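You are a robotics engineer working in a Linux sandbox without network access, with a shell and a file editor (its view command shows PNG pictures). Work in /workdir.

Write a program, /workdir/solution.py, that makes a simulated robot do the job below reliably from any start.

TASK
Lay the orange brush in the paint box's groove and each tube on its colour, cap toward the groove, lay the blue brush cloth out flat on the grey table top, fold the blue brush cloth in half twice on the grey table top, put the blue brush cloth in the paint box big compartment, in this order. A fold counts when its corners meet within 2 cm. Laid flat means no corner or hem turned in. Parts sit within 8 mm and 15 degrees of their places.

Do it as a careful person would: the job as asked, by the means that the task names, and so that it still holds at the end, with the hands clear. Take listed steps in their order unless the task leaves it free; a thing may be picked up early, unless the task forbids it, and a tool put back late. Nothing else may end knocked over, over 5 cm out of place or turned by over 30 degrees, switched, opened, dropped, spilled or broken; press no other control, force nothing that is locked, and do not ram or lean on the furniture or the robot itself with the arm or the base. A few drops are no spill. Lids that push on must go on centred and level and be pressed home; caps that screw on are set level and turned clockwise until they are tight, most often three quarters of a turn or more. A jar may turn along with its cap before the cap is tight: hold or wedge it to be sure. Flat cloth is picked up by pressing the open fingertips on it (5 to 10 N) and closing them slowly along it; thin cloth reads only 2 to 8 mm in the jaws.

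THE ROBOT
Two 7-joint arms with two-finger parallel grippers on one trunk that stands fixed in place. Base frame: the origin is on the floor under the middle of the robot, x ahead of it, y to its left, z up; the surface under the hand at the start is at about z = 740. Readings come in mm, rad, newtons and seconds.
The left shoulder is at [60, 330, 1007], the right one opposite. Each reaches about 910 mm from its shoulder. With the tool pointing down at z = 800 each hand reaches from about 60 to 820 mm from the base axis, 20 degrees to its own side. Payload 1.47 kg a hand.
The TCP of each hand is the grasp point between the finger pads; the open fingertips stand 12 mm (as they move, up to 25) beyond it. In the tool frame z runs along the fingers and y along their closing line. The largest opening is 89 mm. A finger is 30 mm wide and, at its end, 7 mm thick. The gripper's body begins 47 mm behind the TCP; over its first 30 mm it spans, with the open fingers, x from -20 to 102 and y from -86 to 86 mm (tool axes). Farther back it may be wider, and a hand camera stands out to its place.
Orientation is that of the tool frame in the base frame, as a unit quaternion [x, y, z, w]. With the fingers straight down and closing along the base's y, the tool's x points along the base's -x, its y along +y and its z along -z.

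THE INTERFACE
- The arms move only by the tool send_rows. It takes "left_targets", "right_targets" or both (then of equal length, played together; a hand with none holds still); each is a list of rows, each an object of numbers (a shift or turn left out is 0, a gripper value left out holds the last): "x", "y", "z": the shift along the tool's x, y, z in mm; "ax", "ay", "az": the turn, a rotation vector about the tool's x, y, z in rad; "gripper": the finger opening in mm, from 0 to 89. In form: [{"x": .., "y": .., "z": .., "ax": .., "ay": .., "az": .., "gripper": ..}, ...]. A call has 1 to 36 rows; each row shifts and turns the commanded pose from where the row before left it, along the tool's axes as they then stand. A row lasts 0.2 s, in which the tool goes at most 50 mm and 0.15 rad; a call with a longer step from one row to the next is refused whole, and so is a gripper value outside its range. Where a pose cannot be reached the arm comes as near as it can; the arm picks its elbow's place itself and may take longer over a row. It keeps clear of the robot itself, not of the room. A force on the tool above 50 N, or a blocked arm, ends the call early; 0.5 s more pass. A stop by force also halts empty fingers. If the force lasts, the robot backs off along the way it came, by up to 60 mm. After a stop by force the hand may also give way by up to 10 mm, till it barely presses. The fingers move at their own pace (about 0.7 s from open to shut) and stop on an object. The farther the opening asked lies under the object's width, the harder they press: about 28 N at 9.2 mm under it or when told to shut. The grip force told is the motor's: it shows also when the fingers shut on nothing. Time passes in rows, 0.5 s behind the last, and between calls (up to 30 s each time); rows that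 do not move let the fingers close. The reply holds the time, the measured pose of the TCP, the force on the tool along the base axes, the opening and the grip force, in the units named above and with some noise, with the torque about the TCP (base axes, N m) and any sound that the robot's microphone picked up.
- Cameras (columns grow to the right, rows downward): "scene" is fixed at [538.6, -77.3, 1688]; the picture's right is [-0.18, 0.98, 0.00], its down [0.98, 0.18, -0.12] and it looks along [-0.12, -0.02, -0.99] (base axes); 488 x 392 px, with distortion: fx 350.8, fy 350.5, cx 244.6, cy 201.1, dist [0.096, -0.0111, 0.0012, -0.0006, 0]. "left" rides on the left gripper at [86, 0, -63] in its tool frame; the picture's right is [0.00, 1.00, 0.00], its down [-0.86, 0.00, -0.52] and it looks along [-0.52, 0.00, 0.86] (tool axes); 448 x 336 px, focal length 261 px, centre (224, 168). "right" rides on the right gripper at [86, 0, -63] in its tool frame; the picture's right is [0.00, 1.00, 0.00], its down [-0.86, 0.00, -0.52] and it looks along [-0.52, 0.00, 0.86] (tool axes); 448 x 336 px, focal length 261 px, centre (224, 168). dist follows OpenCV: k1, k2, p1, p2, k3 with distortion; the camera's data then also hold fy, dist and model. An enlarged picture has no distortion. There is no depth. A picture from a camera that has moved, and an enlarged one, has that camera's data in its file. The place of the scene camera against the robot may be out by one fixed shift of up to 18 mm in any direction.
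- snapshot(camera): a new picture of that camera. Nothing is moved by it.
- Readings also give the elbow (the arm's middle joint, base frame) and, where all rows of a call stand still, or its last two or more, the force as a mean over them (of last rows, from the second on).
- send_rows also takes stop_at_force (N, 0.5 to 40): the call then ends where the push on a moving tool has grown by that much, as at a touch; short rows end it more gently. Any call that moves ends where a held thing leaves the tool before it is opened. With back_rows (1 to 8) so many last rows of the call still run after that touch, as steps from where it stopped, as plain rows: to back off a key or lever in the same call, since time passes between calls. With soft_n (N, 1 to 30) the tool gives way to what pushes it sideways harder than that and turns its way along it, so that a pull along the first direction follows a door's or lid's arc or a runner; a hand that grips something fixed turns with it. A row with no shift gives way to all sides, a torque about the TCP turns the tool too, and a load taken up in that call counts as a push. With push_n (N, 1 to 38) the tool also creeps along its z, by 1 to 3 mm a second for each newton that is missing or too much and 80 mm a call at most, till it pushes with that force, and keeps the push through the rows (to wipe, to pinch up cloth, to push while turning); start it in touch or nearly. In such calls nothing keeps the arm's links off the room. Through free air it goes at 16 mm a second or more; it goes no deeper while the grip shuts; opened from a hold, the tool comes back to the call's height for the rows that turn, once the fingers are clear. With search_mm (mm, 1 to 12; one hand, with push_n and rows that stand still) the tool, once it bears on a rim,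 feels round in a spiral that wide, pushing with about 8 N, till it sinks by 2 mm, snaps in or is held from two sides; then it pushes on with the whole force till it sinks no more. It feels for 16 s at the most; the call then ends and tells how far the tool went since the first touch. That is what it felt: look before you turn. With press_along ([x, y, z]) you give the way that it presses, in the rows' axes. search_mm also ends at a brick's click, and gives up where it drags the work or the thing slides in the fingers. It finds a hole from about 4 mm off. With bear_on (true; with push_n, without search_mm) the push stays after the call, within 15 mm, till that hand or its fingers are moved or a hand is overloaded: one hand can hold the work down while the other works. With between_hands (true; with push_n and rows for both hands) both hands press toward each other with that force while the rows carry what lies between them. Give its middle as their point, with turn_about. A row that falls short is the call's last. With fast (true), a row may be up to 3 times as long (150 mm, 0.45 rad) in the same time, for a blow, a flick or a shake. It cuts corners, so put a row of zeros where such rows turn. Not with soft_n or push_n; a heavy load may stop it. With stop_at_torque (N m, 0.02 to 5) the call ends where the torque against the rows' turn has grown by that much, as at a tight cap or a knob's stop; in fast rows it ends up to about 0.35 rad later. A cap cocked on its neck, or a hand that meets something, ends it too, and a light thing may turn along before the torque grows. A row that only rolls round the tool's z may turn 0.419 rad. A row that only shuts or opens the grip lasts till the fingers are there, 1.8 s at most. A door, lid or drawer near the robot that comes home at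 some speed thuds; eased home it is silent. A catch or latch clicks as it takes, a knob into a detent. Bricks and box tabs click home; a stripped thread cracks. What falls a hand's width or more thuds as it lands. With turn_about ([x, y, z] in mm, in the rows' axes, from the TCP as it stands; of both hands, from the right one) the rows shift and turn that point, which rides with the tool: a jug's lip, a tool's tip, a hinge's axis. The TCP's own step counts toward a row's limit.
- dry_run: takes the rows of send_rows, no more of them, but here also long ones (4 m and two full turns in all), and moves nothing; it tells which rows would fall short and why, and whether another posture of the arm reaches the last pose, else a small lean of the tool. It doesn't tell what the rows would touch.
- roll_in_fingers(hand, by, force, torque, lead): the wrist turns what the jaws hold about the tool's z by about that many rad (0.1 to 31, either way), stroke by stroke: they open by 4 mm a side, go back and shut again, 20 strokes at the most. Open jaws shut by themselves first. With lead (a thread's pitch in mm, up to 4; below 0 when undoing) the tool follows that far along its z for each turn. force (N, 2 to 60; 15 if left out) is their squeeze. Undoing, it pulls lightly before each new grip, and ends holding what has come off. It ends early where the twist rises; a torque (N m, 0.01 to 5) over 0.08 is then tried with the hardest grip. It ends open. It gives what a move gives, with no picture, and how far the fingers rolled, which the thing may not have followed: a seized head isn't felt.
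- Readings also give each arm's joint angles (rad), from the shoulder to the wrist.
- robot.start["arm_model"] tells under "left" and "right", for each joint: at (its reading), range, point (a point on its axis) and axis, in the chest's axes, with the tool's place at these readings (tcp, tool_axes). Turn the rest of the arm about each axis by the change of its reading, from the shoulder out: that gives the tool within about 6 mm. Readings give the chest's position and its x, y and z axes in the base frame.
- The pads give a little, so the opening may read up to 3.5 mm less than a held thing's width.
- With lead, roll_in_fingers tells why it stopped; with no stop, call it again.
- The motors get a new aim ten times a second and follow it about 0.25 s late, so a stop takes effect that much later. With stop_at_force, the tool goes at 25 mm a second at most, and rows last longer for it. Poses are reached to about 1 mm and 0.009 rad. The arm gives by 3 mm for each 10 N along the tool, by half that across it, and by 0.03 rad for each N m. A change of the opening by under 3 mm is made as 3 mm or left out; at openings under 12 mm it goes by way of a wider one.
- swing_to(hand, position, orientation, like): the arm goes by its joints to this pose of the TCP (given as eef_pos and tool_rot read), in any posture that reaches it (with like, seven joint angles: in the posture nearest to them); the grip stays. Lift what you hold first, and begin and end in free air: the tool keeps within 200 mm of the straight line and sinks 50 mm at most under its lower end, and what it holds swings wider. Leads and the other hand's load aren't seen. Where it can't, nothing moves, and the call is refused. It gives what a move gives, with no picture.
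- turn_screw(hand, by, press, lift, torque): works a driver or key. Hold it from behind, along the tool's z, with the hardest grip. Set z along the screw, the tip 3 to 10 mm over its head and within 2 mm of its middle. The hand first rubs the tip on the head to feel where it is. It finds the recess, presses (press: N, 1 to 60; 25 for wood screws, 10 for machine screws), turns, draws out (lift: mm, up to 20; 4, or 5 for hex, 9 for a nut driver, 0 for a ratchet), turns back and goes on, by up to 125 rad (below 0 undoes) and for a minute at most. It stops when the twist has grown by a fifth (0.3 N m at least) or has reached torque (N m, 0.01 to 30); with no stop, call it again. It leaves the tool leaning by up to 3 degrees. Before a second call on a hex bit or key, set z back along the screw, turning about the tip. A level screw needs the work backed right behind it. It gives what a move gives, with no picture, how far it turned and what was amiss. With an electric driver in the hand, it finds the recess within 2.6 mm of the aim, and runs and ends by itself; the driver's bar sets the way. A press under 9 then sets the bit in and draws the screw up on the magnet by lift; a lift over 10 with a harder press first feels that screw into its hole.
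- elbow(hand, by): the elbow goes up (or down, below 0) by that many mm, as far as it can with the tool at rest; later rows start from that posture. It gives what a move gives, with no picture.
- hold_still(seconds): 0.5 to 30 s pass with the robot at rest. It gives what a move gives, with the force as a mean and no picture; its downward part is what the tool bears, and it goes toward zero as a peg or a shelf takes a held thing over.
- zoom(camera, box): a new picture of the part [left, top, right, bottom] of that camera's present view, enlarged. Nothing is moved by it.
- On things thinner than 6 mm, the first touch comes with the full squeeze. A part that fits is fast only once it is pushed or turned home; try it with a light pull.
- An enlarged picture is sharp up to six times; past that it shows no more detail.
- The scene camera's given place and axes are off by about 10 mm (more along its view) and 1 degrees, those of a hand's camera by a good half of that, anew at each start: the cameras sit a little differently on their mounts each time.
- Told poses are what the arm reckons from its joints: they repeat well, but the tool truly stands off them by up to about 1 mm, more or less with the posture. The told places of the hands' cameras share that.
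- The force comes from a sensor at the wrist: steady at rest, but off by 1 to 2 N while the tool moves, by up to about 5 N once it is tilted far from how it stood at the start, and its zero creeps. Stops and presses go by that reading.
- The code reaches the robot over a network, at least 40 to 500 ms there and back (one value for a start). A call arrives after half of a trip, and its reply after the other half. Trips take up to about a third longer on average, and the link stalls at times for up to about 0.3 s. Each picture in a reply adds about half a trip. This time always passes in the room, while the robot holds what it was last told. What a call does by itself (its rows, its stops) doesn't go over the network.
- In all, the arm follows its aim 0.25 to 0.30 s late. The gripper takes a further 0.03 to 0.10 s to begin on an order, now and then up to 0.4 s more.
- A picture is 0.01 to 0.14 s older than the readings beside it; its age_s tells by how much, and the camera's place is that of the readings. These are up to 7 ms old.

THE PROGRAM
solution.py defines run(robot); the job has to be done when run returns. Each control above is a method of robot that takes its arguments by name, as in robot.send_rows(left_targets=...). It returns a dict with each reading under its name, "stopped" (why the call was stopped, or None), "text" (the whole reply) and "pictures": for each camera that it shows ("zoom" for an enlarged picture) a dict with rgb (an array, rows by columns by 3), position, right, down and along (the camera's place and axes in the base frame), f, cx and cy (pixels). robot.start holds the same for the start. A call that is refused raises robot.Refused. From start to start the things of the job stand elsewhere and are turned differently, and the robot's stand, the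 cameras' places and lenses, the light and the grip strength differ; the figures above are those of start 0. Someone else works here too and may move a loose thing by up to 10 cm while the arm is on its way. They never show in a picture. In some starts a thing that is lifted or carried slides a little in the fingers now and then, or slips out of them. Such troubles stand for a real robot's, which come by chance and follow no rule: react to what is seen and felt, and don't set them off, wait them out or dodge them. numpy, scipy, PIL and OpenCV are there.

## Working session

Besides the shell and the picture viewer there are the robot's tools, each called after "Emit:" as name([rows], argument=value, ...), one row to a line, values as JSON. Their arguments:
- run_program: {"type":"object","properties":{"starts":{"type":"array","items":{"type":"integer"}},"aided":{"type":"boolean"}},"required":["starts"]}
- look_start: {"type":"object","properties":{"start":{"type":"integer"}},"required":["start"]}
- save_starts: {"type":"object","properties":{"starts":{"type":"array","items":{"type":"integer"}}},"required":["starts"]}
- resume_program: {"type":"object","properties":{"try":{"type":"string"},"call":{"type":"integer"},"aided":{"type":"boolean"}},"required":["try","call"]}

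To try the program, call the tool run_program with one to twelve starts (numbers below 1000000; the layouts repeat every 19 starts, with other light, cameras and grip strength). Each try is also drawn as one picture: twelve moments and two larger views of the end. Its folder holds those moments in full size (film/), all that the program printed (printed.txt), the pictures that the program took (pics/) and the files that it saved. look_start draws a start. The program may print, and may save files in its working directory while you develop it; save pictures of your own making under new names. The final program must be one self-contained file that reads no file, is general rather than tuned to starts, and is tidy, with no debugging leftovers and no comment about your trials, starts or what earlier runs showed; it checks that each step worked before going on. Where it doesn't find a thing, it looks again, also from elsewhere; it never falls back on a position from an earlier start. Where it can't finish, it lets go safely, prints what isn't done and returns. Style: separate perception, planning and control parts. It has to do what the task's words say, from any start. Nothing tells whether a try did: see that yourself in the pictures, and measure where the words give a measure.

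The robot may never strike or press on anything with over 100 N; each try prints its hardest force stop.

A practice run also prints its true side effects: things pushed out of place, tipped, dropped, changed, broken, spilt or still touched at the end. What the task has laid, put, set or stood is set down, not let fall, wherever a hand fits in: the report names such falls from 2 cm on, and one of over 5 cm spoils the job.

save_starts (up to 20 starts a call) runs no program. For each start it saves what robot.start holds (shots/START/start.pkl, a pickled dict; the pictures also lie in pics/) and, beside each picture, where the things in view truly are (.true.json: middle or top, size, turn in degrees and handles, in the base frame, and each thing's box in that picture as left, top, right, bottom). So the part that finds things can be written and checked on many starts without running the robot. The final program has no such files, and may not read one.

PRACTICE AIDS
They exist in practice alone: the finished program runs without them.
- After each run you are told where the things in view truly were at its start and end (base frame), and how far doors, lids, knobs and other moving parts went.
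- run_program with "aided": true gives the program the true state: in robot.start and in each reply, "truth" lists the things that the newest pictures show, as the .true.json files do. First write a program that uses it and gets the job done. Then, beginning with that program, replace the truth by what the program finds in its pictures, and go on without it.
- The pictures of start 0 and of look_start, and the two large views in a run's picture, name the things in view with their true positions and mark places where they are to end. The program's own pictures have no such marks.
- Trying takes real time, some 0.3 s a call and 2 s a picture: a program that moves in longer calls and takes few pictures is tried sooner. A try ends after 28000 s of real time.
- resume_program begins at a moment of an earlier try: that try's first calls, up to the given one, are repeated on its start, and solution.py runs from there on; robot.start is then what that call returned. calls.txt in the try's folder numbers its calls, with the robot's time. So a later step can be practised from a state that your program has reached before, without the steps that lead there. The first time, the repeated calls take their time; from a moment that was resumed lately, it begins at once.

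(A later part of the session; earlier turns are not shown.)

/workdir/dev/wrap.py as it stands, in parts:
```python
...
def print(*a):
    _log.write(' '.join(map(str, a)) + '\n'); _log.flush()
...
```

Emit:
run_program(starts=[421,422,423,424,425,426,427,428,429,430,431,432], aided=false)

```text
start 421: the program ran to its end; ended at 464 s after 182 calls; force stops 0; side effects: none; picture: runs/108_start421/film.png
truly, at the start (base frame, mm): white small tube middle [548.0, 296.0, 754.0], turned -90.0 degrees; yellow small tube middle [444.0, 164.0, 754.0], turned 90.0 degrees; red small tube middle [548.0, 164.0, 754.0], turned 90.0 degrees; green small tube middle [444.0, 296.0, 754.0], turned -90.0 degrees; blue small tube middle [496.0, 164.0, 754.0], turned 90.0 degrees; black small tube middle [496.0, 296.0, 754.0], turned -90.0 degrees; orange brush middle [589.0, 230.0, 752.0], turned -90.0 degrees; blue brush cloth middle [763.0, 214.0, 745.0], its own corners [[576.0, 348.0, 747.0], [597.0, 60.0, 741.0], [928.0, 82.0, 741.0], [923.0, 381.0, 741.0]], 99% lying open; grey table top top [573.0, -220.0, 740.0], turned 90.0 degrees; paint box big compartment top [512.0, 230.0, 746.0], turned -90.0 degrees; paint box middle [438.0, 230.0, 753.0], turned -90.0 degrees; canvas key middle [337.0, 469.0, 759.0], turned -180.0 degrees; canvas key middle [389.0, 469.0, 759.0], turned -180.0 degrees; canvas key middle [441.0, 469.0, 759.0], turned -180.0 degrees; canvas key middle [493.0, 469.0, 759.0], turned -180.0 degrees; key rest middle [415.0, 505.0, 748.0], turned -90.0 degrees
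truly, at the end (base frame, mm): white small tube middle [328.0, 335.0, 754.0], turned -3.0 degrees; yellow small tube middle [325.0, 294.0, 754.0], turned 0.0 degrees; red small tube middle [325.0, 250.0, 754.0], turned -1.0 degrees; green small tube middle [324.0, 207.0, 754.0], turned 0.0 degrees; blue small tube middle [326.0, 165.0, 754.0], turned 2.0 degrees; black small tube middle [325.0, 125.0, 754.0], turned 4.0 degrees; orange brush middle [398.0, 229.0, 752.0], turned -90.0 degrees; blue brush cloth middle [513.0, 227.0, 752.0], its own corners [[585.0, 154.0, 752.0], [594.0, 148.0, 747.0], [592.0, 148.0, 749.0], [589.0, 150.0, 750.0]], 27% lying open; grey table top top [573.0, -220.0, 740.0], turned 90.0 degrees; paint box big compartment top [512.0, 230.0, 746.0], turned -90.0 degrees; canvas key middle [337.0, 549.0, 759.0], turned 180.0 degrees; canvas key middle [389.0, 549.0, 759.0], turned 180.0 degrees; folded t-shirt middle [385.0, -643.0, 771.0], turned -89.0 degrees; canvas key middle [337.0, 469.0, 759.0], turned -180.0 degrees; canvas key middle [389.0, 469.0, 759.0], turned -180.0 degrees; canvas key middle [441.0, 549.0, 759.0], turned 180.0 degrees
Done.

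start 422: the program ran to its end; ended at 450 s after 182 calls; force stops 0; side effects: none; picture: runs/108_start422/film.png
truly, at the start (base frame, mm): white small tube middle [548.0, 246.0, 754.0], turned -90.0 degrees; yellow small tube middle [444.0, 114.0, 754.0], turned 90.0 degrees; red small tube middle [548.0, 115.0, 754.0], turned 90.0 degrees; green small tube middle [444.0, 246.0, 754.0], turned -90.0 degrees; blue small tube middle [496.0, 114.0, 754.0], turned 90.0 degrees; black small tube middle [496.0, 246.0, 754.0], turned -90.0 degrees; blue brush cloth middle [736.0, 174.0, 746.0], its own corners [[571.0, 346.0, 761.0], [543.0, 53.0, 766.0], [896.0, 6.0, 741.0], [926.0, 307.0, 741.0]], 100% lying open; grey table top top [573.0, -270.0, 740.0], turned 90.0 degrees; paint box big compartment top [512.0, 180.0, 746.0], turned -90.0 degrees; canvas key middle [441.0, 419.0, 759.0], turned -180.0 degrees; canvas key middle [389.0, 419.0, 759.0], turned -180.0 degrees; canvas key middle [493.0, 419.0, 759.0], turned -180.0 degrees; paint box middle [438.0, 180.0, 753.0], turned -90.0 degrees; canvas key middle [337.0, 419.0, 759.0], turned -180.0 degrees; key rest middle [415.0, 455.0, 748.0], turned -90.0 degrees; canvas key middle [441.0, 499.0, 759.0], turned -180.0 degrees
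truly, at the end (base frame, mm): white small tube middle [326.0, 287.0, 754.0], turned -4.0 degrees; yellow small tube middle [324.0, 247.0, 754.0], turned 2.0 degrees; red small tube middle [324.0, 204.0, 754.0], turned 2.0 degrees; green small tube middle [326.0, 159.0, 754.0], turned -1.0 degrees; blue small tube middle [323.0, 116.0, 754.0], turned 1.0 degrees; black small tube middle [328.0, 77.0, 754.0], turned 4.0 degrees; orange brush middle [399.0, 179.0, 752.0], turned -90.0 degrees; blue brush cloth middle [515.0, 185.0, 751.0], its own corners [[595.0, 116.0, 752.0], [600.0, 108.0, 747.0], [600.0, 108.0, 749.0], [591.0, 109.0, 750.0]], 26% lying open; grey table top top [573.0, -270.0, 740.0], turned 90.0 degrees; paint box big compartment top [512.0, 181.0, 746.0], turned -90.0 degrees; canvas key middle [337.0, 499.0, 759.0], turned -180.0 degrees; canvas key middle [389.0, 499.0, 759.0], turned -180.0 degrees; canvas key middle [441.0, 499.0, 759.0], turned -180.0 degrees; folded t-shirt middle [385.0, -693.0, 771.0], turned -89.0 degrees; canvas key middle [337.0, 419.0, 759.0], turned -180.0 degrees; canvas key middle [389.0, 419.0, 759.0], turned -180.0 degrees
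Done.

start 423: the program ran to its end; ended at 424 s after 186 calls; force stops 0; side effects: none; picture: runs/108_start423/film.png
truly, at the start (base frame, mm): white small tube middle [548.0, 246.0, 754.0], turned -90.0 degrees; yellow small tube middle [444.0, 114.0, 754.0], turned 90.0 degrees; red small tube middle [548.0, 114.0, 754.0], turned 90.0 degrees; green small tube middle [444.0, 246.0, 754.0], turned -90.0 degrees; blue small tube middle [496.0, 114.0, 754.0], turned 90.0 degrees; black small tube middle [496.0, 246.0, 754.0], turned -90.0 degrees; orange brush middle [589.0, 180.0, 752.0], turned -90.0 degrees; blue brush cloth middle [746.0, 185.0, 745.0], its own corners [[542.0, 306.0, 762.0], [589.0, 16.0, 757.0], [943.0, 65.0, 741.0], [894.0, 364.0, 741.0]], 100% lying open; grey table top top [572.0, -270.0, 740.0], turned 90.0 degrees; paint box big compartment top [512.0, 180.0, 746.0], turned -90.0 degrees; canvas key middle [493.0, 419.0, 759.0], turned -180.0 degrees; canvas key middle [441.0, 419.0, 759.0], turned -180.0 degrees; canvas key middle [389.0, 419.0, 759.0], turned -180.0 degrees; canvas key middle [493.0, 499.0, 759.0], turned 180.0 degrees; canvas key middle [441.0, 499.0, 759.0], turned 180.0 degrees; key rest middle [415.0, 455.0, 748.0], turned -90.0 degrees
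truly, at the end (base frame, mm): white small tube middle [325.0, 284.0, 754.0], turned -6.0 degrees; yellow small tube middle [323.0, 243.0, 754.0], turned -4.0 degrees; red small tube middle [325.0, 203.0, 754.0], turned 0.0 degrees; green small tube middle [323.0, 159.0, 754.0], turned 0.0 degrees; blue small tube middle [322.0, 116.0, 754.0], turned -1.0 degrees; black small tube middle [325.0, 76.0, 754.0], turned 4.0 degrees; orange brush middle [397.0, 178.0, 752.0], turned -90.0 degrees; blue brush cloth middle [517.0, 186.0, 752.0], its own corners [[607.0, 123.0, 752.0], [605.0, 117.0, 747.0], [605.0, 118.0, 749.0], [602.0, 120.0, 751.0]], 27% lying open; grey table top top [572.0, -270.0, 740.0], turned 90.0 degrees; paint box big compartment top [512.0, 181.0, 746.0], turned -90.0 degrees; canvas key middle [337.0, 499.0, 759.0], turned 180.0 degrees; canvas key middle [389.0, 499.0, 759.0], turned 180.0 degrees; folded t-shirt middle [385.0, -693.0, 771.0], turned -89.0 degrees; canvas key middle [441.0, 499.0, 759.0], turned 180.0 degrees; canvas key middle [337.0, 419.0, 759.0], turned -180.0 degrees; canvas key middle [389.0, 419.0, 759.0], turned -180.0 degrees
Done.

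start 424: the program ran to its end; ended at 471 s after 181 calls; force stops 0; side effects: none; picture: runs/108_start424/film.png
truly, at the start (base frame, mm): white small tube middle [548.0, 246.0, 754.0], turned -90.0 degrees; yellow small tube middle [444.0, 114.0, 754.0], turned 90.0 degrees; red small tube middle [548.0, 114.0, 754.0], turned 90.0 degrees; green small tube middle [444.0, 246.0, 754.0], turned -90.0 degrees; blue small tube middle [496.0, 114.0, 754.0], turned 90.0 degrees; black small tube middle [496.0, 246.0, 754.0], turned -90.0 degrees; blue brush cloth middle [738.0, 120.0, 745.0], its own corners [[575.0, 291.0, 748.0], [542.0, 3.0, 741.0], [900.0, -44.0, 741.0], [925.0, 257.0, 741.0]], 100% lying open; grey table top top [573.0, -270.0, 740.0], turned 90.0 degrees; paint box big compartment top [512.0, 180.0, 746.0], turned -90.0 degrees; paint box middle [438.0, 180.0, 753.0], turned -90.0 degrees; canvas key middle [389.0, 419.0, 759.0], turned -180.0 degrees; canvas key middle [337.0, 419.0, 759.0], turned -180.0 degrees; canvas key middle [441.0, 419.0, 759.0], turned -180.0 degrees; canvas key middle [493.0, 419.0, 759.0], turned -180.0 degrees; key rest middle [415.0, 455.0, 748.0], turned -90.0 degrees; canvas key middle [389.0, 499.0, 759.0], turned 180.0 degrees
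truly, at the end (base frame, mm): white small tube middle [326.0, 284.0, 754.0], turned -3.0 degrees; yellow small tube middle [324.0, 244.0, 754.0], turned 0.0 degrees; red small tube middle [324.0, 201.0, 754.0], turned 0.0 degrees; green small tube middle [322.0, 158.0, 754.0], turned 0.0 degrees; blue small tube middle [326.0, 112.0, 754.0], turned -1.0 degrees; black small tube middle [323.0, 75.0, 754.0], turned 4.0 degrees; orange brush middle [398.0, 180.0, 752.0], turned -90.0 degrees; blue brush cloth middle [514.0, 184.0, 752.0], its own corners [[597.0, 116.0, 753.0], [600.0, 110.0, 747.0], [596.0, 110.0, 749.0], [591.0, 111.0, 750.0]], 25% lying open; grey table top top [573.0, -270.0, 740.0], turned 90.0 degrees; paint box big compartment top [512.0, 180.0, 746.0], turned -90.0 degrees; canvas key middle [337.0, 499.0, 759.0], turned 180.0 degrees; canvas key middle [389.0, 499.0, 759.0], turned 180.0 degrees; folded t-shirt middle [385.0, -693.0, 771.0], turned -89.0 degrees; canvas key middle [441.0, 499.0, 759.0], turned 180.0 degrees; canvas key middle [337.0, 419.0, 759.0], turned -180.0 degrees; canvas key middle [389.0, 419.0, 759.0], turned -180.0 degrees
Done.

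start 425: the program ran to its end; ended at 438 s after 182 calls; force stops 0; side effects: none; picture: runs/108_start425/film.png
truly, at the start (base frame, mm): white small tube middle [548.0, 246.0, 754.0], turned -90.0 degrees; yellow small tube middle [444.0, 114.0, 754.0], turned 90.0 degrees; red small tube middle [548.0, 114.0, 754.0], turned 90.0 degrees; green small tube middle [444.0, 246.0, 754.0], turned -90.0 degrees; blue small tube middle [496.0, 114.0, 754.0], turned 90.0 degrees; black small tube middle [496.0, 246.0, 754.0], turned -90.0 degrees; orange brush middle [589.0, 180.0, 752.0], turned -90.0 degrees; blue brush cloth middle [762.0, 202.0, 745.0], its own corners [[553.0, 308.0, 766.0], [617.0, 20.0, 754.0], [949.0, 104.0, 762.0], [902.0, 383.0, 741.0]], 98% lying open; grey table top top [572.0, -270.0, 740.0], turned 90.0 degrees; paint box big compartment top [512.0, 180.0, 746.0], turned -90.0 degrees; canvas key middle [441.0, 419.0, 759.0], turned -180.0 degrees; canvas key middle [493.0, 419.0, 759.0], turned -180.0 degrees; canvas key middle [389.0, 419.0, 759.0], turned -180.0 degrees; paint box middle [438.0, 180.0, 753.0], turned -90.0 degrees; canvas key middle [337.0, 419.0, 759.0], turned -180.0 degrees; key rest middle [415.0, 455.0, 748.0], turned -90.0 degrees
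truly, at the end (base frame, mm): white small tube middle [327.0, 287.0, 754.0], turned -4.0 degrees; yellow small tube middle [324.0, 248.0, 754.0], turned 0.0 degrees; red small tube middle [323.0, 203.0, 754.0], turned 0.0 degrees; green small tube middle [326.0, 161.0, 754.0], turned 0.0 degrees; blue small tube middle [322.0, 114.0, 754.0], turned -1.0 degrees; black small tube middle [325.0, 77.0, 754.0], turned 2.0 degrees; orange brush middle [395.0, 178.0, 752.0], turned -90.0 degrees; blue brush cloth middle [514.0, 188.0, 752.0], its own corners [[596.0, 121.0, 753.0], [603.0, 115.0, 747.0], [601.0, 117.0, 749.0], [593.0, 118.0, 751.0]], 27% lying open; grey table top top [572.0, -270.0, 740.0], turned 90.0 degrees; paint box big compartment top [512.0, 181.0, 746.0], turned -90.0 degrees; canvas key middle [337.0, 499.0, 759.0], turned 180.0 degrees; canvas key middle [389.0, 499.0, 759.0], turned 180.0 degrees; folded t-shirt middle [385.0, -693.0, 771.0], turned -89.0 degrees; canvas key middle [441.0, 499.0, 759.0], turned 180.0 degrees; canvas key middle [337.0, 419.0, 759.0], turned -180.0 degrees; canvas key middle [389.0, 419.0, 759.0], turned -180.0 degrees
Done.

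start 426: the program ran to its end; ended at 437 s after 184 calls; force stops 0; side effects: none; picture: runs/108_start426/film.png
truly, at the start (base frame, mm): white small tube middle [548.0, 296.0, 754.0], turned -90.0 degrees; yellow small tube middle [444.0, 164.0, 754.0], turned 90.0 degrees; red small tube middle [548.0, 165.0, 754.0], turned 90.0 degrees; green small tube middle [444.0, 296.0, 754.0], turned -90.0 degrees; blue small tube middle [496.0, 164.0, 754.0], turned 90.0 degrees; black small tube middle [496.0, 296.0, 754.0], turned -90.0 degrees; orange brush middle [589.0, 231.0, 752.0], turned -90.0 degrees; blue brush cloth middle [721.0, 164.0, 746.0], its own corners [[532.0, 304.0, 771.0], [544.0, 17.0, 741.0], [907.0, 26.0, 741.0], [884.0, 328.0, 741.0]], 100% lying open; grey table top top [573.0, -220.0, 740.0], turned 90.0 degrees; paint box big compartment top [512.0, 230.0, 746.0], turned -90.0 degrees; canvas key middle [441.0, 469.0, 759.0], turned -180.0 degrees; canvas key middle [493.0, 469.0, 759.0], turned -180.0 degrees; canvas key middle [389.0, 469.0, 759.0], turned -180.0 degrees; canvas key middle [441.0, 549.0, 759.0], turned -180.0 degrees; key rest middle [415.0, 505.0, 748.0], turned -90.0 degrees; canvas key middle [493.0, 549.0, 759.0], turned -180.0 degrees
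truly, at the end (base frame, mm): white small tube middle [324.0, 335.0, 754.0], turned -4.0 degrees; yellow small tube middle [324.0, 294.0, 754.0], turned 1.0 degrees; red small tube middle [325.0, 251.0, 754.0], turned 0.0 degrees; green small tube middle [325.0, 208.0, 754.0], turned 0.0 degrees; blue small tube middle [324.0, 168.0, 754.0], turned 6.0 degrees; black small tube middle [325.0, 124.0, 754.0], turned 5.0 degrees; orange brush middle [395.0, 229.0, 752.0], turned -90.0 degrees; blue brush cloth middle [513.0, 228.0, 754.0], its own corners [[592.0, 151.0, 752.0], [588.0, 157.0, 747.0], [590.0, 153.0, 749.0], [588.0, 147.0, 750.0]], 26% lying open; grey table top top [573.0, -220.0, 740.0], turned 90.0 degrees; paint box big compartment top [512.0, 230.0, 746.0], turned -90.0 degrees; canvas key middle [337.0, 549.0, 759.0], turned -180.0 degrees; canvas key middle [389.0, 549.0, 759.0], turned -180.0 degrees; folded t-shirt middle [385.0, -643.0, 771.0], turned -89.0 degrees; canvas key middle [389.0, 469.0, 759.0], turned -180.0 degrees; canvas key middle [441.0, 549.0, 759.0], turned -180.0 degrees; folded t-shirt middle [394.0, -638.0, 750.0], turned -91.0 degrees
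Done.

start 427: the program ran to its end; ended at 471 s after 204 calls; force stops 0; side effects: none; picture: runs/108_start427/film.png
truly, at the start (base frame, mm): white small tube middle [548.0, 246.0, 754.0], turned -90.0 degrees; yellow small tube middle [444.0, 114.0, 754.0], turned 90.0 degrees; red small tube middle [548.0, 115.0, 754.0], turned 90.0 degrees; green small tube middle [444.0, 246.0, 754.0], turned -90.0 degrees; blue small tube middle [496.0, 114.0, 754.0], turned 90.0 degrees; black small tube middle [496.0, 246.0, 754.0], turned -90.0 degrees; blue brush cloth middle [726.0, 151.0, 746.0], its own corners [[528.0, 278.0, 756.0], [560.0, -6.0, 741.0], [920.0, 25.0, 741.0], [879.0, 325.0, 741.0]], 100% lying open; grey table top top [573.0, -270.0, 740.0], turned 90.0 degrees; paint box big compartment top [512.0, 180.0, 746.0], turned -90.0 degrees; canvas key middle [441.0, 419.0, 759.0], turned -180.0 degrees; canvas key middle [389.0, 419.0, 759.0], turned -180.0 degrees; canvas key middle [493.0, 419.0, 759.0], turned -180.0 degrees; canvas key middle [337.0, 419.0, 759.0], turned -180.0 degrees; key rest middle [415.0, 455.0, 748.0], turned -90.0 degrees; canvas key middle [441.0, 499.0, 759.0], turned -180.0 degrees; canvas key middle [389.0, 499.0, 759.0], turned -180.0 degrees
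truly, at the end (base frame, mm): white small tube middle [326.0, 287.0, 754.0], turned -5.0 degrees; yellow small tube middle [325.0, 247.0, 754.0], turned 0.0 degrees; red small tube middle [327.0, 203.0, 754.0], turned -1.0 degrees; green small tube middle [322.0, 160.0, 754.0], turned 0.0 degrees; blue small tube middle [324.0, 115.0, 754.0], turned -2.0 degrees; black small tube middle [324.0, 78.0, 754.0], turned 3.0 degrees; orange brush middle [397.0, 180.0, 752.0], turned -91.0 degrees; blue brush cloth middle [511.0, 181.0, 751.0], its own corners [[587.0, 106.0, 753.0], [593.0, 103.0, 747.0], [590.0, 104.0, 749.0], [586.0, 100.0, 750.0]], 27% lying open; grey table top top [573.0, -270.0, 740.0], turned 90.0 degrees; paint box big compartment top [512.0, 181.0, 746.0], turned -90.0 degrees; canvas key middle [337.0, 499.0, 759.0], turned -180.0 degrees; canvas key middle [389.0, 499.0, 759.0], turned -180.0 degrees; folded t-shirt middle [385.0, -693.0, 771.0], turned -89.0 degrees; canvas key middle [441.0, 499.0, 759.0], turned -180.0 degrees; canvas key middle [337.0, 419.0, 759.0], turned -180.0 degrees; canvas key middle [389.0, 419.0, 759.0], turned -180.0 degrees
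Done.

start 428: the program ran to its end; ended at 497 s after 192 calls; force stops 0; side effects: none; picture: runs/108_start428/film.png
truly, at the start (base frame, mm): white small tube middle [548.0, 246.0, 754.0], turned -90.0 degrees; yellow small tube middle [444.0, 114.0, 754.0], turned 90.0 degrees; red small tube middle [548.0, 114.0, 754.0], turned 90.0 degrees; green small tube middle [444.0, 246.0, 754.0], turned -90.0 degrees; blue small tube middle [496.0, 114.0, 754.0], turned 90.0 degrees; black small tube middle [496.0, 246.0, 754.0], turned -90.0 degrees; orange brush middle [589.0, 180.0, 752.0], turned -90.0 degrees; blue brush cloth middle [764.0, 137.0, 744.0], its own corners [[617.0, 311.0, 760.0], [573.0, 24.0, 748.0], [930.0, -21.0, 741.0], [923.0, 273.0, 741.0]], 94% lying open; grey table top top [573.0, -270.0, 740.0], turned 90.0 degrees; paint box big compartment top [512.0, 180.0, 746.0], turned -90.0 degrees; paint box middle [438.0, 180.0, 753.0], turned -90.0 degrees; canvas key middle [389.0, 419.0, 759.0], turned -180.0 degrees; canvas key middle [441.0, 419.0, 759.0], turned -180.0 degrees; canvas key middle [337.0, 419.0, 759.0], turned -180.0 degrees; canvas key middle [493.0, 419.0, 759.0], turned -180.0 degrees; key rest middle [415.0, 455.0, 748.0], turned -90.0 degrees
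truly, at the end (base frame, mm): white small tube middle [325.0, 285.0, 754.0], turned -5.0 degrees; yellow small tube middle [325.0, 245.0, 754.0], turned 0.0 degrees; red small tube middle [323.0, 201.0, 754.0], turned 0.0 degrees; green small tube middle [325.0, 158.0, 754.0], turned 0.0 degrees; blue small tube middle [324.0, 114.0, 754.0], turned 0.0 degrees; black small tube middle [326.0, 74.0, 754.0], turned 3.0 degrees; orange brush middle [398.0, 178.0, 752.0], turned -90.0 degrees; blue brush cloth middle [517.0, 190.0, 751.0], its own corners [[609.0, 133.0, 753.0], [609.0, 127.0, 747.0], [609.0, 127.0, 749.0], [603.0, 127.0, 750.0]], 26% lying open; grey table top top [573.0, -270.0, 740.0], turned 90.0 degrees; paint box big compartment top [512.0, 180.0, 746.0], turned -90.0 degrees; canvas key middle [337.0, 499.0, 759.0], turned 180.0 degrees; canvas key middle [389.0, 499.0, 759.0], turned 180.0 degrees; canvas key middle [441.0, 499.0, 759.0], turned 180.0 degrees; folded t-shirt middle [385.0, -693.0, 771.0], turned -89.0 degrees; canvas key middle [337.0, 419.0, 759.0], turned -180.0 degrees; canvas key middle [389.0, 419.0, 759.0], turned -180.0 degrees
Done.

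start 429: the program ran to its end; ended at 478 s after 208 calls; force stops 0; side effects: none; picture: runs/108_start429/film.png
truly, at the start (base frame, mm): white small tube middle [548.0, 246.0, 754.0], turned -90.0 degrees; yellow small tube middle [444.0, 114.0, 754.0], turned 90.0 degrees; red small tube middle [548.0, 115.0, 754.0], turned 90.0 degrees; green small tube middle [444.0, 246.0, 754.0], turned -90.0 degrees; blue small tube middle [496.0, 114.0, 754.0], turned 90.0 degrees; black small tube middle [496.0, 246.0, 754.0], turned -90.0 degrees; orange brush middle [589.0, 181.0, 752.0], turned -90.0 degrees; blue brush cloth middle [758.0, 189.0, 745.0], its own corners [[555.0, 305.0, 762.0], [613.0, 12.0, 763.0], [921.0, 68.0, 741.0], [907.0, 366.0, 741.0]], 96% lying open; grey table top top [573.0, -270.0, 740.0], turned 90.0 degrees; paint box big compartment top [512.0, 180.0, 746.0], turned -90.0 degrees; canvas key middle [389.0, 419.0, 759.0], turned -180.0 degrees; canvas key middle [337.0, 419.0, 759.0], turned -180.0 degrees; paint box middle [438.0, 180.0, 753.0], turned -90.0 degrees; canvas key middle [441.0, 419.0, 759.0], turned -180.0 degrees; canvas key middle [493.0, 419.0, 759.0], turned -180.0 degrees; key rest middle [415.0, 455.0, 748.0], turned -90.0 degrees
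truly, at the end (base frame, mm): white small tube middle [325.0, 284.0, 754.0], turned -4.0 degrees; yellow small tube middle [323.0, 244.0, 754.0], turned 1.0 degrees; red small tube middle [323.0, 199.0, 754.0], turned 0.0 degrees; green small tube middle [325.0, 157.0, 754.0], turned 0.0 degrees; blue small tube middle [326.0, 113.0, 754.0], turned 1.0 degrees; black small tube middle [325.0, 73.0, 754.0], turned 4.0 degrees; orange brush middle [398.0, 178.0, 752.0], turned -89.0 degrees; blue brush cloth middle [516.0, 182.0, 751.0], its own corners [[601.0, 114.0, 753.0], [600.0, 110.0, 747.0], [602.0, 110.0, 749.0], [595.0, 106.0, 750.0]], 26% lying open; grey table top top [573.0, -270.0, 740.0], turned 90.0 degrees; paint box big compartment top [512.0, 180.0, 746.0], turned -90.0 degrees; canvas key middle [337.0, 499.0, 759.0], turned -180.0 degrees; canvas key middle [389.0, 499.0, 759.0], turned -180.0 degrees; canvas key middle [441.0, 499.0, 759.0], turned -180.0 degrees; folded t-shirt middle [385.0, -693.0, 771.0], turned -89.0 degrees; canvas key middle [337.0, 419.0, 759.0], turned -180.0 degrees; canvas key middle [389.0, 419.0, 759.0], turned -180.0 degrees
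Done.

start 430: the program ran to its end; ended at 587 s after 221 calls; force stops 0; side effects: none; picture: runs/108_start430/film.png
truly, at the start (base frame, mm): white small tube middle [548.0, 246.0, 754.0], turned -90.0 degrees; yellow small tube middle [444.0, 114.0, 754.0], turned 90.0 degrees; red small tube middle [548.0, 114.0, 754.0], turned 90.0 degrees; green small tube middle [444.0, 246.0, 754.0], turned -90.0 degrees; blue small tube middle [496.0, 114.0, 754.0], turned 90.0 degrees; black small tube middle [496.0, 246.0, 754.0], turned -90.0 degrees; blue brush cloth middle [730.0, 127.0, 746.0], its own corners [[560.0, 292.0, 754.0], [538.0, 3.0, 741.0], [897.0, -32.0, 741.0], [912.0, 270.0, 741.0]], 100% lying open; grey table top top [573.0, -270.0, 740.0], turned 90.0 degrees; paint box big compartment top [512.0, 180.0, 746.0], turned -90.0 degrees; paint box middle [438.0, 180.0, 753.0], turned -90.0 degrees; canvas key middle [389.0, 419.0, 759.0], turned -180.0 degrees; canvas key middle [337.0, 419.0, 759.0], turned -180.0 degrees; canvas key middle [441.0, 419.0, 759.0], turned -180.0 degrees; canvas key middle [493.0, 419.0, 759.0], turned -180.0 degrees; key rest middle [415.0, 455.0, 748.0], turned -90.0 degrees; canvas key middle [389.0, 499.0, 759.0], turned 180.0 degrees
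truly, at the end (base frame, mm): white small tube middle [323.0, 287.0, 754.0], turned -4.0 degrees; yellow small tube middle [322.0, 247.0, 754.0], turned -1.0 degrees; red small tube middle [319.0, 203.0, 754.0], turned -1.0 degrees; green small tube middle [318.0, 161.0, 754.0], turned 0.0 degrees; blue small tube middle [321.0, 115.0, 754.0], turned -2.0 degrees; black small tube middle [320.0, 76.0, 754.0], turned 4.0 degrees; orange brush middle [391.0, 182.0, 752.0], turned -90.0 degrees; blue brush cloth middle [506.0, 181.0, 752.0], its own corners [[584.0, 107.0, 753.0], [587.0, 104.0, 747.0], [585.0, 105.0, 749.0], [580.0, 101.0, 750.0]], 26% lying open; grey table top top [573.0, -270.0, 740.0], turned 90.0 degrees; paint box big compartment top [505.0, 180.0, 746.0], turned -91.0 degrees; canvas key middle [337.0, 499.0, 759.0], turned 180.0 degrees; canvas key middle [389.0, 499.0, 759.0], turned 180.0 degrees; folded t-shirt middle [385.0, -693.0, 771.0], turned -89.0 degrees; canvas key middle [441.0, 499.0, 759.0], turned 180.0 degrees; canvas key middle [337.0, 419.0, 759.0], turned -180.0 degrees; canvas key middle [389.0, 419.0, 759.0], turned -180.0 degrees
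Done.

start 431: the program ran to its end; ended at 461 s after 197 calls; force stops 0; side effects: none; picture: runs/108_start431/film.png
truly, at the start (base frame, mm): white small tube middle [548.0, 246.0, 754.0], turned -90.0 degrees; yellow small tube middle [444.0, 114.0, 754.0], turned 90.0 degrees; red small tube middle [548.0, 114.0, 754.0], turned 90.0 degrees; green small tube middle [444.0, 246.0, 754.0], turned -90.0 degrees; blue small tube middle [496.0, 114.0, 754.0], turned 90.0 degrees; black small tube middle [496.0, 246.0, 754.0], turned -90.0 degrees; blue brush cloth middle [715.0, 198.0, 747.0], its own corners [[534.0, 343.0, 739.0], [535.0, 58.0, 749.0], [889.0, 47.0, 741.0], [892.0, 349.0, 741.0]], 100% lying open; grey table top top [573.0, -270.0, 740.0], turned 90.0 degrees; paint box big compartment top [512.0, 180.0, 746.0], turned -90.0 degrees; canvas key middle [493.0, 419.0, 759.0], turned -180.0 degrees; canvas key middle [441.0, 419.0, 759.0], turned -180.0 degrees; canvas key middle [493.0, 499.0, 759.0], turned 180.0 degrees; canvas key middle [441.0, 499.0, 759.0], turned 180.0 degrees; canvas key middle [389.0, 419.0, 759.0], turned -180.0 degrees; key rest middle [415.0, 455.0, 748.0], turned -90.0 degrees; canvas key middle [337.0, 419.0, 759.0], turned -180.0 degrees
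truly, at the end (base frame, mm): white small tube middle [327.0, 287.0, 754.0], turned -4.0 degrees; yellow small tube middle [325.0, 247.0, 754.0], turned -1.0 degrees; red small tube middle [326.0, 204.0, 754.0], turned 0.0 degrees; green small tube middle [325.0, 161.0, 754.0], turned -1.0 degrees; blue small tube middle [324.0, 120.0, 754.0], turned 4.0 degrees; black small tube middle [323.0, 78.0, 754.0], turned 5.0 degrees; orange brush middle [398.0, 180.0, 752.0], turned -91.0 degrees; blue brush cloth middle [513.0, 188.0, 751.0], its own corners [[599.0, 125.0, 753.0], [606.0, 121.0, 747.0], [606.0, 121.0, 749.0], [595.0, 120.0, 750.0]], 27% lying open; grey table top top [573.0, -270.0, 740.0], turned 90.0 degrees; paint box big compartment top [512.0, 181.0, 746.0], turned -90.0 degrees; canvas key middle [337.0, 499.0, 759.0], turned 180.0 degrees; canvas key middle [389.0, 499.0, 759.0], turned 180.0 degrees; canvas key middle [441.0, 499.0, 759.0], turned 180.0 degrees; folded t-shirt middle [385.0, -693.0, 771.0], turned -89.0 degrees; canvas key middle [337.0, 419.0, 759.0], turned -180.0 degrees; canvas key middle [389.0, 419.0, 759.0], turned -180.0 degrees
Done.

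start 432: the program ran to its end; ended at 512 s after 215 calls; force stops 0; side effects: none; picture: runs/108_start432/film.png
truly, at the start (base frame, mm): white small tube middle [548.0, 246.0, 754.0], turned -90.0 degrees; yellow small tube middle [444.0, 114.0, 754.0], turned 90.0 degrees; red small tube middle [548.0, 114.0, 754.0], turned 90.0 degrees; green small tube middle [444.0, 246.0, 754.0], turned -90.0 degrees; blue small tube middle [496.0, 114.0, 754.0], turned 90.0 degrees; black small tube middle [496.0, 246.0, 754.0], turned -90.0 degrees; blue brush cloth middle [734.0, 163.0, 746.0], its own corners [[571.0, 338.0, 769.0], [539.0, 44.0, 770.0], [892.0, -7.0, 741.0], [925.0, 294.0, 741.0]], 100% lying open; grey table top top [572.0, -270.0, 740.0], turned 90.0 degrees; paint box big compartment top [512.0, 180.0, 746.0], turned -90.0 degrees; long stretcher bar middle [275.0, 760.0, 757.0], turned 90.0 degrees; canvas key middle [337.0, 499.0, 759.0], turned 180.0 degrees; canvas key middle [389.0, 499.0, 759.0], turned 180.0 degrees; canvas key middle [441.0, 499.0, 759.0], turned 180.0 degrees; canvas key middle [337.0, 419.0, 759.0], turned -180.0 degrees; key rest middle [415.0, 455.0, 748.0], turned -90.0 degrees; canvas key middle [493.0, 499.0, 759.0], turned 180.0 degrees
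truly, at the end (base frame, mm): white small tube middle [325.0, 286.0, 754.0], turned 1.0 degrees; yellow small tube middle [323.0, 241.0, 754.0], turned -1.0 degrees; red small tube middle [322.0, 199.0, 754.0], turned 1.0 degrees; green small tube middle [325.0, 156.0, 754.0], turned 0.0 degrees; blue small tube middle [324.0, 111.0, 754.0], turned -1.0 degrees; black small tube middle [327.0, 74.0, 754.0], turned 6.0 degrees; orange brush middle [397.0, 177.0, 752.0], turned -90.0 degrees; blue brush cloth middle [516.0, 183.0, 751.0], its own corners [[602.0, 119.0, 752.0], [604.0, 111.0, 747.0], [602.0, 112.0, 749.0], [596.0, 110.0, 750.0]], 26% lying open; grey table top top [572.0, -270.0, 740.0], turned 90.0 degrees; paint box big compartment top [512.0, 179.0, 746.0], turned -90.0 degrees; canvas key middle [337.0, 499.0, 759.0], turned 180.0 degrees; canvas key middle [389.0, 499.0, 759.0], turned 180.0 degrees; folded t-shirt middle [385.0, -693.0, 771.0], turned -89.0 degrees; canvas key middle [441.0, 499.0, 759.0], turned 180.0 degrees; canvas key middle [337.0, 419.0, 759.0], turned -180.0 degrees; canvas key middle [389.0, 419.0, 759.0], turned -180.0 degrees
Done.
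```

```bash
cd /workdir && cat dev/end.py && cat dev/rp.py && cat dev/sc.py && ls runs/108_start430 && ls runs/108_start430/pics | head -100 && cat runs/108_start430/printed.txt
```

```text
# end.py run...: top views of the compartment at the end (last see_cloth picture)
import sys; PRE=sys.argv[1:]; sys.argv=['x']
exec(open('dev/cv.py').read().replace("__main__","no"))
import re
ims=[]
for pre in PRE:
  for d in runs(pre):
    fs=sorted(glob.glob(d+'/p*_left_see_cloth*.pkl'))
    m=re.findall(r'(?:LAYOUT|CAL) \[ *([\d.]+) +([\d.]+)',open(d+'/log.txt').read())
    if not fs or not m: continue
    v,T=loadv(fs[-1]); xy=np.array(m[-1],float)+(74,0)
    if distance(v.position[:2],xy)>60: continue
    P = at(grid(xy[0] + np.linspace(125, -125, 200), xy[1] + np.linspace(145, -145, 232)), 755).reshape(200, 232, 3); uv = v.project(P).astype(np.float32)
    im=np.clip(cv2.remap(v.rgb, uv[..., 0], uv[..., 1], cv2.INTER_CUBIC), 0, 255).astype(np.uint8)[..., ::-1].copy()
    ims.append(cv2.putText(im,d.split('start')[1],(3,12),0,0.45,(255,0,255)))
n=5; ims+=[0*ims[0]]*(-len(ims)%n)
cv2.imwrite('v/a.png',np.vstack([np.hstack(ims[i:i+n]) for i in range(0,len(ims),n)]))
# rp.py run: for tries of the final build, redo the survey offline and write p*.pkl + log.txt
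import sys,glob,json,pickle,os
from PIL import Image
exec(''.join(open(f).read() for f in sorted(glob.glob('src/*.py'))))
class Stub:
    def __init__(s,*a): pass
    def __getattr__(s,n): return lambda *a,**k: True
Arms=Stub
def load(f):
    d=json.load(open(f[:-4]+'.json')); d['rgb']=np.array(Image.open(f).convert('RGB')); return d
for d in sorted(glob.glob(f'runs/{sys.argv[1]}_start*')):
    fs=[f for f in sorted(glob.glob(d+'/pics/*.png')) if not os.path.basename(f).startswith('000')]; it=iter(fs)
    class R:
        def snapshot(s,camera):
            f=next(it); assert camera in f,(f,camera); return {'pictures':{camera:load(f)}}
    job=Job(R()); job.survey()
    open(d+'/log.txt','w').write(f'CAL [{job.box.xy[0]:.1f} {job.box.xy[1]:.1f}] {math.degrees(job.box.yaw):.2f} 0\n')
    for f in it:
        n,cam=os.path.basename(f)[:-4].split('_'); pic=load(f); z=pic['position'][2]-740; down=pic['along'][2]<-0.98
        tag='see_cloth' if down and z>500 else 'see_box' if down else 'close'
        pickle.dump(dict(pic=pic,truth=None,mounts=job.eyes.mounts,balances=job.eyes.balances),open(f'{d}/p{n}_{cam}_{tag}.pkl','wb'))
    print(d,job.box.xy.round(1),job.eyes.balances['left'].round(2))
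# sc.py runs : top views of the cloth in each see_cloth picture of those runs
import sys, glob; A = sys.argv[1:]; sys.argv = ['x']
exec(open('dev/cv.py').read().replace("__main__", "no"))
rows = []; import os; NL = int(os.environ.get('NL', 4))
for r in A:
    row = []
    for f in sorted(glob.glob(f'runs/{r}*/p*see_cloth*.pkl'))[-NL:]:
        v, T = loadv(f); c = find_cloth(v, v.position[:2], 400); xy = c.centre.round()
        P = at(grid(np.arange(xy[0] + 130, xy[0] - 130, -1), np.arange(xy[1] + 180, xy[1] - 180, -1)), 745).reshape(260, 360, 3); uv = v.project(P).astype(np.float32)
        row.append(cv2.putText(np.clip(cv2.remap(v.rgb, uv[..., 0], uv[..., 1], cv2.INTER_CUBIC), 0, 255).astype(np.uint8)[..., ::-1].copy(), f[5:22], (3, 14), 0, 0.5, (0, 0, 255), 1))
    rows.append(row)
n = max(map(len, rows)); cv2.imwrite('v/a.png', np.vstack([np.hstack(r + [0 * r[0]] * (n - len(r))) for r in rows]))
calls.txt
film
film.png
pics
printed.txt
solution.py
000_left.json
000_left.png
000_right.json
000_right.png
000_scene.json
000_scene.png
002_scene.json
002_scene.png
005_right.json
005_right.png
008_right.json
008_right.png
016_left.json
016_left.png
020_left.json
020_left.png
022_left.json
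022_left.png
025_left.json
025_left.png
028_left.json
028_left.png
031_left.json
031_left.png
032_right.json
032_right.png
044_left.json
044_left.png
046_left.json
046_left.png
049_left.json
049_left.png
060_left.json
060_left.png
063_left.json
063_left.png
066_left.json
066_left.png
078_left.json
078_left.png
081_left.json
081_left.png
092_left.json
092_left.png
095_left.json
095_left.png
106_left.json
106_left.png
109_left.json
109_left.png
111_left.json
111_left.png
123_left.json
123_left.png
125_left.json
125_left.png
133_left.json
133_left.png
135_left.json
135_left.png
141_left.json
141_left.png
144_left.json
144_left.png
150_left.json
150_left.png
153_left.json
153_left.png
164_left.json
164_left.png
166_left.json
166_left.png
177_left.json
177_left.png
180_left.json
180_left.png
190_left.json
190_left.png
193_left.json
193_left.png
196_left.json
196_left.png
197_right.json
197_right.png
207_right.json
207_right.png
213_left.json
213_left.png
214_right.json
214_right.png
221_left.json
221_left.png
222_right.json
222_right.png
229_right.json
229_right.png
231_right.json
231_right.png
241_right.json
241_right.png
Done.
```

```bash
cd /workdir && python - <<'E'
import numpy as np, itertools
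C={421:[[585,154,752],[594,148,747],[592,148,749],[589,150,750]],
422:[[595,116,752],[600,108,747],[600,108,749],[591,109,750]],
423:[[607,123,752],[605,117,747],[605,118,749],[602,120,751]],
424:[[597,116,753],[600,110,747],[596,110,749],[591,111,750]],
425:[[596,121,753],[603,115,747],[601,117,749],[593,118,751]],
426:[[592,151,752],[588,157,747],[590,153,749],[588,147,750]],
427:[[587,106,753],[593,103,747],[590,104,749],[586,100,750]],
428:[[609,133,753],[609,127,747],[609,127,749],[603,127,750]],
429:[[601,114,753],[600,110,747],[602,110,749],[595,106,750]],
430:[[584,107,753],[587,104,747],[585,105,749],[580,101,750]],
431:[[599,125,753],[606,121,747],[606,121,749],[595,120,750]],
432:[[602,119,752],[604,111,747],[602,112,749],[596,110,750]]}
for k,c in C.items():
    c=np.array(c,float)
    print(k, round(max(np.linalg.norm(a-b) for a,b in itertools.combinations(c,2)),1))
E
```

```text
421 11.9
422 10.7
423 8.1
424 9.5
425 11.2
426 10.4
427 9.0
428 9.0
429 10.4
430 8.2
431 11.4
432 11.0
```

View /workdir/runs/108_start430/film.png

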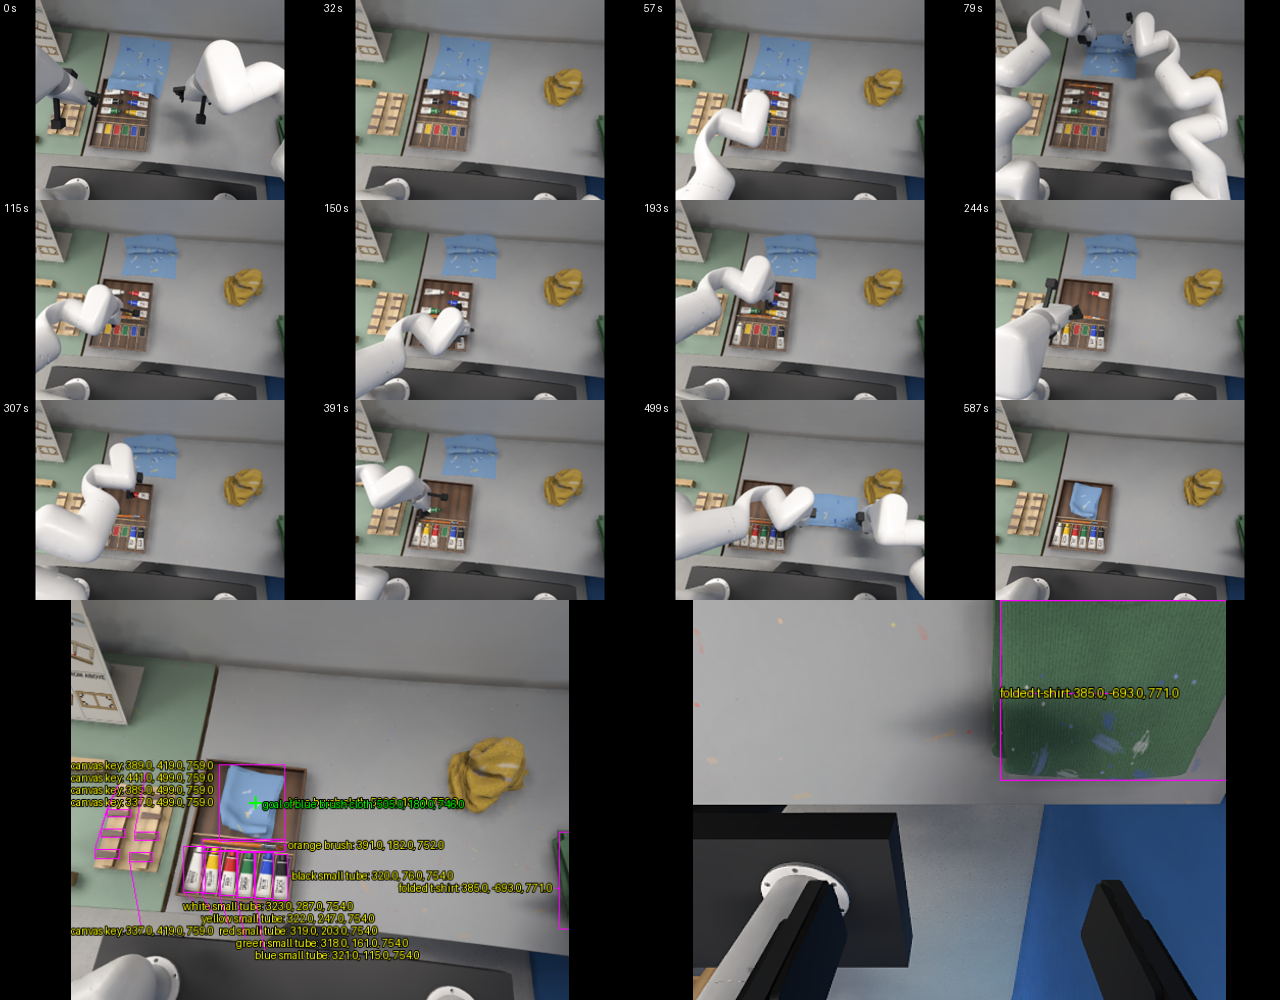

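```bash
cd /workdir && python - <<'E'
import glob,cv2,numpy as np,os
fs=[f for f in sorted(glob.glob('runs/108_start430/pics/*_left.png')) if 44<=int(os.path.basename(f)[:3])<=180]
ims=[cv2.putText(cv2.resize(cv2.imread(f),(336,252)),os.path.basename(f)[:3],(4,18),0,0.7,(255,0,255),2) for f in fs]
n=5; ims+=[0*ims[0]]*(-len(ims)%n)
cv2.imwrite('v/a.png',np.vstack([np.hstack(ims[i:i+n]) for i in range(0,len(ims),n)]))
E
sed -n 60,175p runs/108_start430/calls.txt | cut -c1-150
```

```text
60 163.5 s send_rows
61 163.9 s snapshot
62 165.9 s send_rows
63 167.8 s send_rows
64 169.5 s send_rows
65 171.0 s send_rows
66 174.5 s send_rows
67 176.3 s send_rows
68 177.8 s send_rows
69 179.4 s send_rows
70 181.8 s send_rows
71 182.2 s snapshot
72 192.7 s send_rows
73 193.0 s snapshot
74 195.2 s send_rows
75 197.0 s send_rows
76 198.9 s send_rows
77 200.4 s send_rows
78 203.9 s send_rows
79 205.7 s send_rows
80 207.2 s send_rows
81 208.7 s send_rows
82 211.0 s send_rows
83 211.3 s snapshot
84 218.7 s send_rows
85 219.0 s snapshot
86 225.6 s send_rows
87 225.9 s snapshot
88 228.0 s send_rows
89 229.9 s send_rows
90 231.8 s send_rows
91 233.2 s send_rows
92 236.5 s send_rows
93 238.8 s send_rows
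94 240.2 s send_rows
95 241.7 s send_rows
96 244.0 s send_rows
97 244.2 s snapshot
98 255.3 s send_rows
99 255.7 s snapshot
100 257.8 s send_rows
101 259.9 s send_rows
102 266.5 s send_rows
103 267.9 s send_rows
104 272.6 s send_rows
105 273.0 s snapshot
106 285.3 s send_rows
107 285.6 s snapshot
108 287.8 s send_rows
109 290.1 s send_rows
110 291.4 s send_rows
111 295.8 s send_rows
112 296.1 s snapshot
113 306.9 s send_rows
114 307.2 s snapshot
115 309.2 s send_rows
116 311.1 s send_rows
117 313.0 s send_rows
118 314.5 s send_rows
119 319.2 s send_rows
120 319.6 s snapshot
121 330.1 s send_rows
122 330.4 s snapshot
123 332.5 s send_rows
124 334.3 s send_rows
125 336.8 s send_rows
126 338.3 s send_rows
127 341.8 s send_rows
128 344.1 s send_rows
129 345.6 s send_rows
130 347.0 s send_rows
131 349.4 s send_rows
132 349.7 s snapshot
133 360.7 s send_rows
134 361.0 s snapshot
135 363.1 s send_rows
136 365.2 s send_rows
137 367.1 s send_rows
138 368.5 s send_rows
139 369.9 s send_rows
140 372.0 s send_rows
141 373.5 s send_rows
142 374.9 s send_rows
143 379.5 s send_rows
144 379.8 s snapshot
145 390.5 s send_rows
146 390.8 s snapshot
147 392.9 s send_rows
148 394.8 s send_rows
149 396.6 s send_rows
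150 398.1 s send_rows
151 401.5 s send_rows
152 403.5 s send_rows
153 405.0 s send_rows
154 406.6 s send_rows
155 408.8 s send_rows
156 409.1 s snapshot
157 418.1 s send_rows
158 418.4 s snapshot
159 423.1 s send_rows
160 424.6 s send_rows
161 424.9 s snapshot
162 425.4 s snapshot
163 427.1 s send_rows
164 428.6 s send_rows
165 430.3 s send_rows
166 437.4 s send_rows
167 439.0 s send_rows
168 443.1 s send_rows
169 444.6 s send_rows
170 449.0 s send_rows
171 449.3 s snapshot
172 454.0 s send_rows
173 455.5 s send_rows
174 457.2 s send_rows
175 459.7 s swing_to
```

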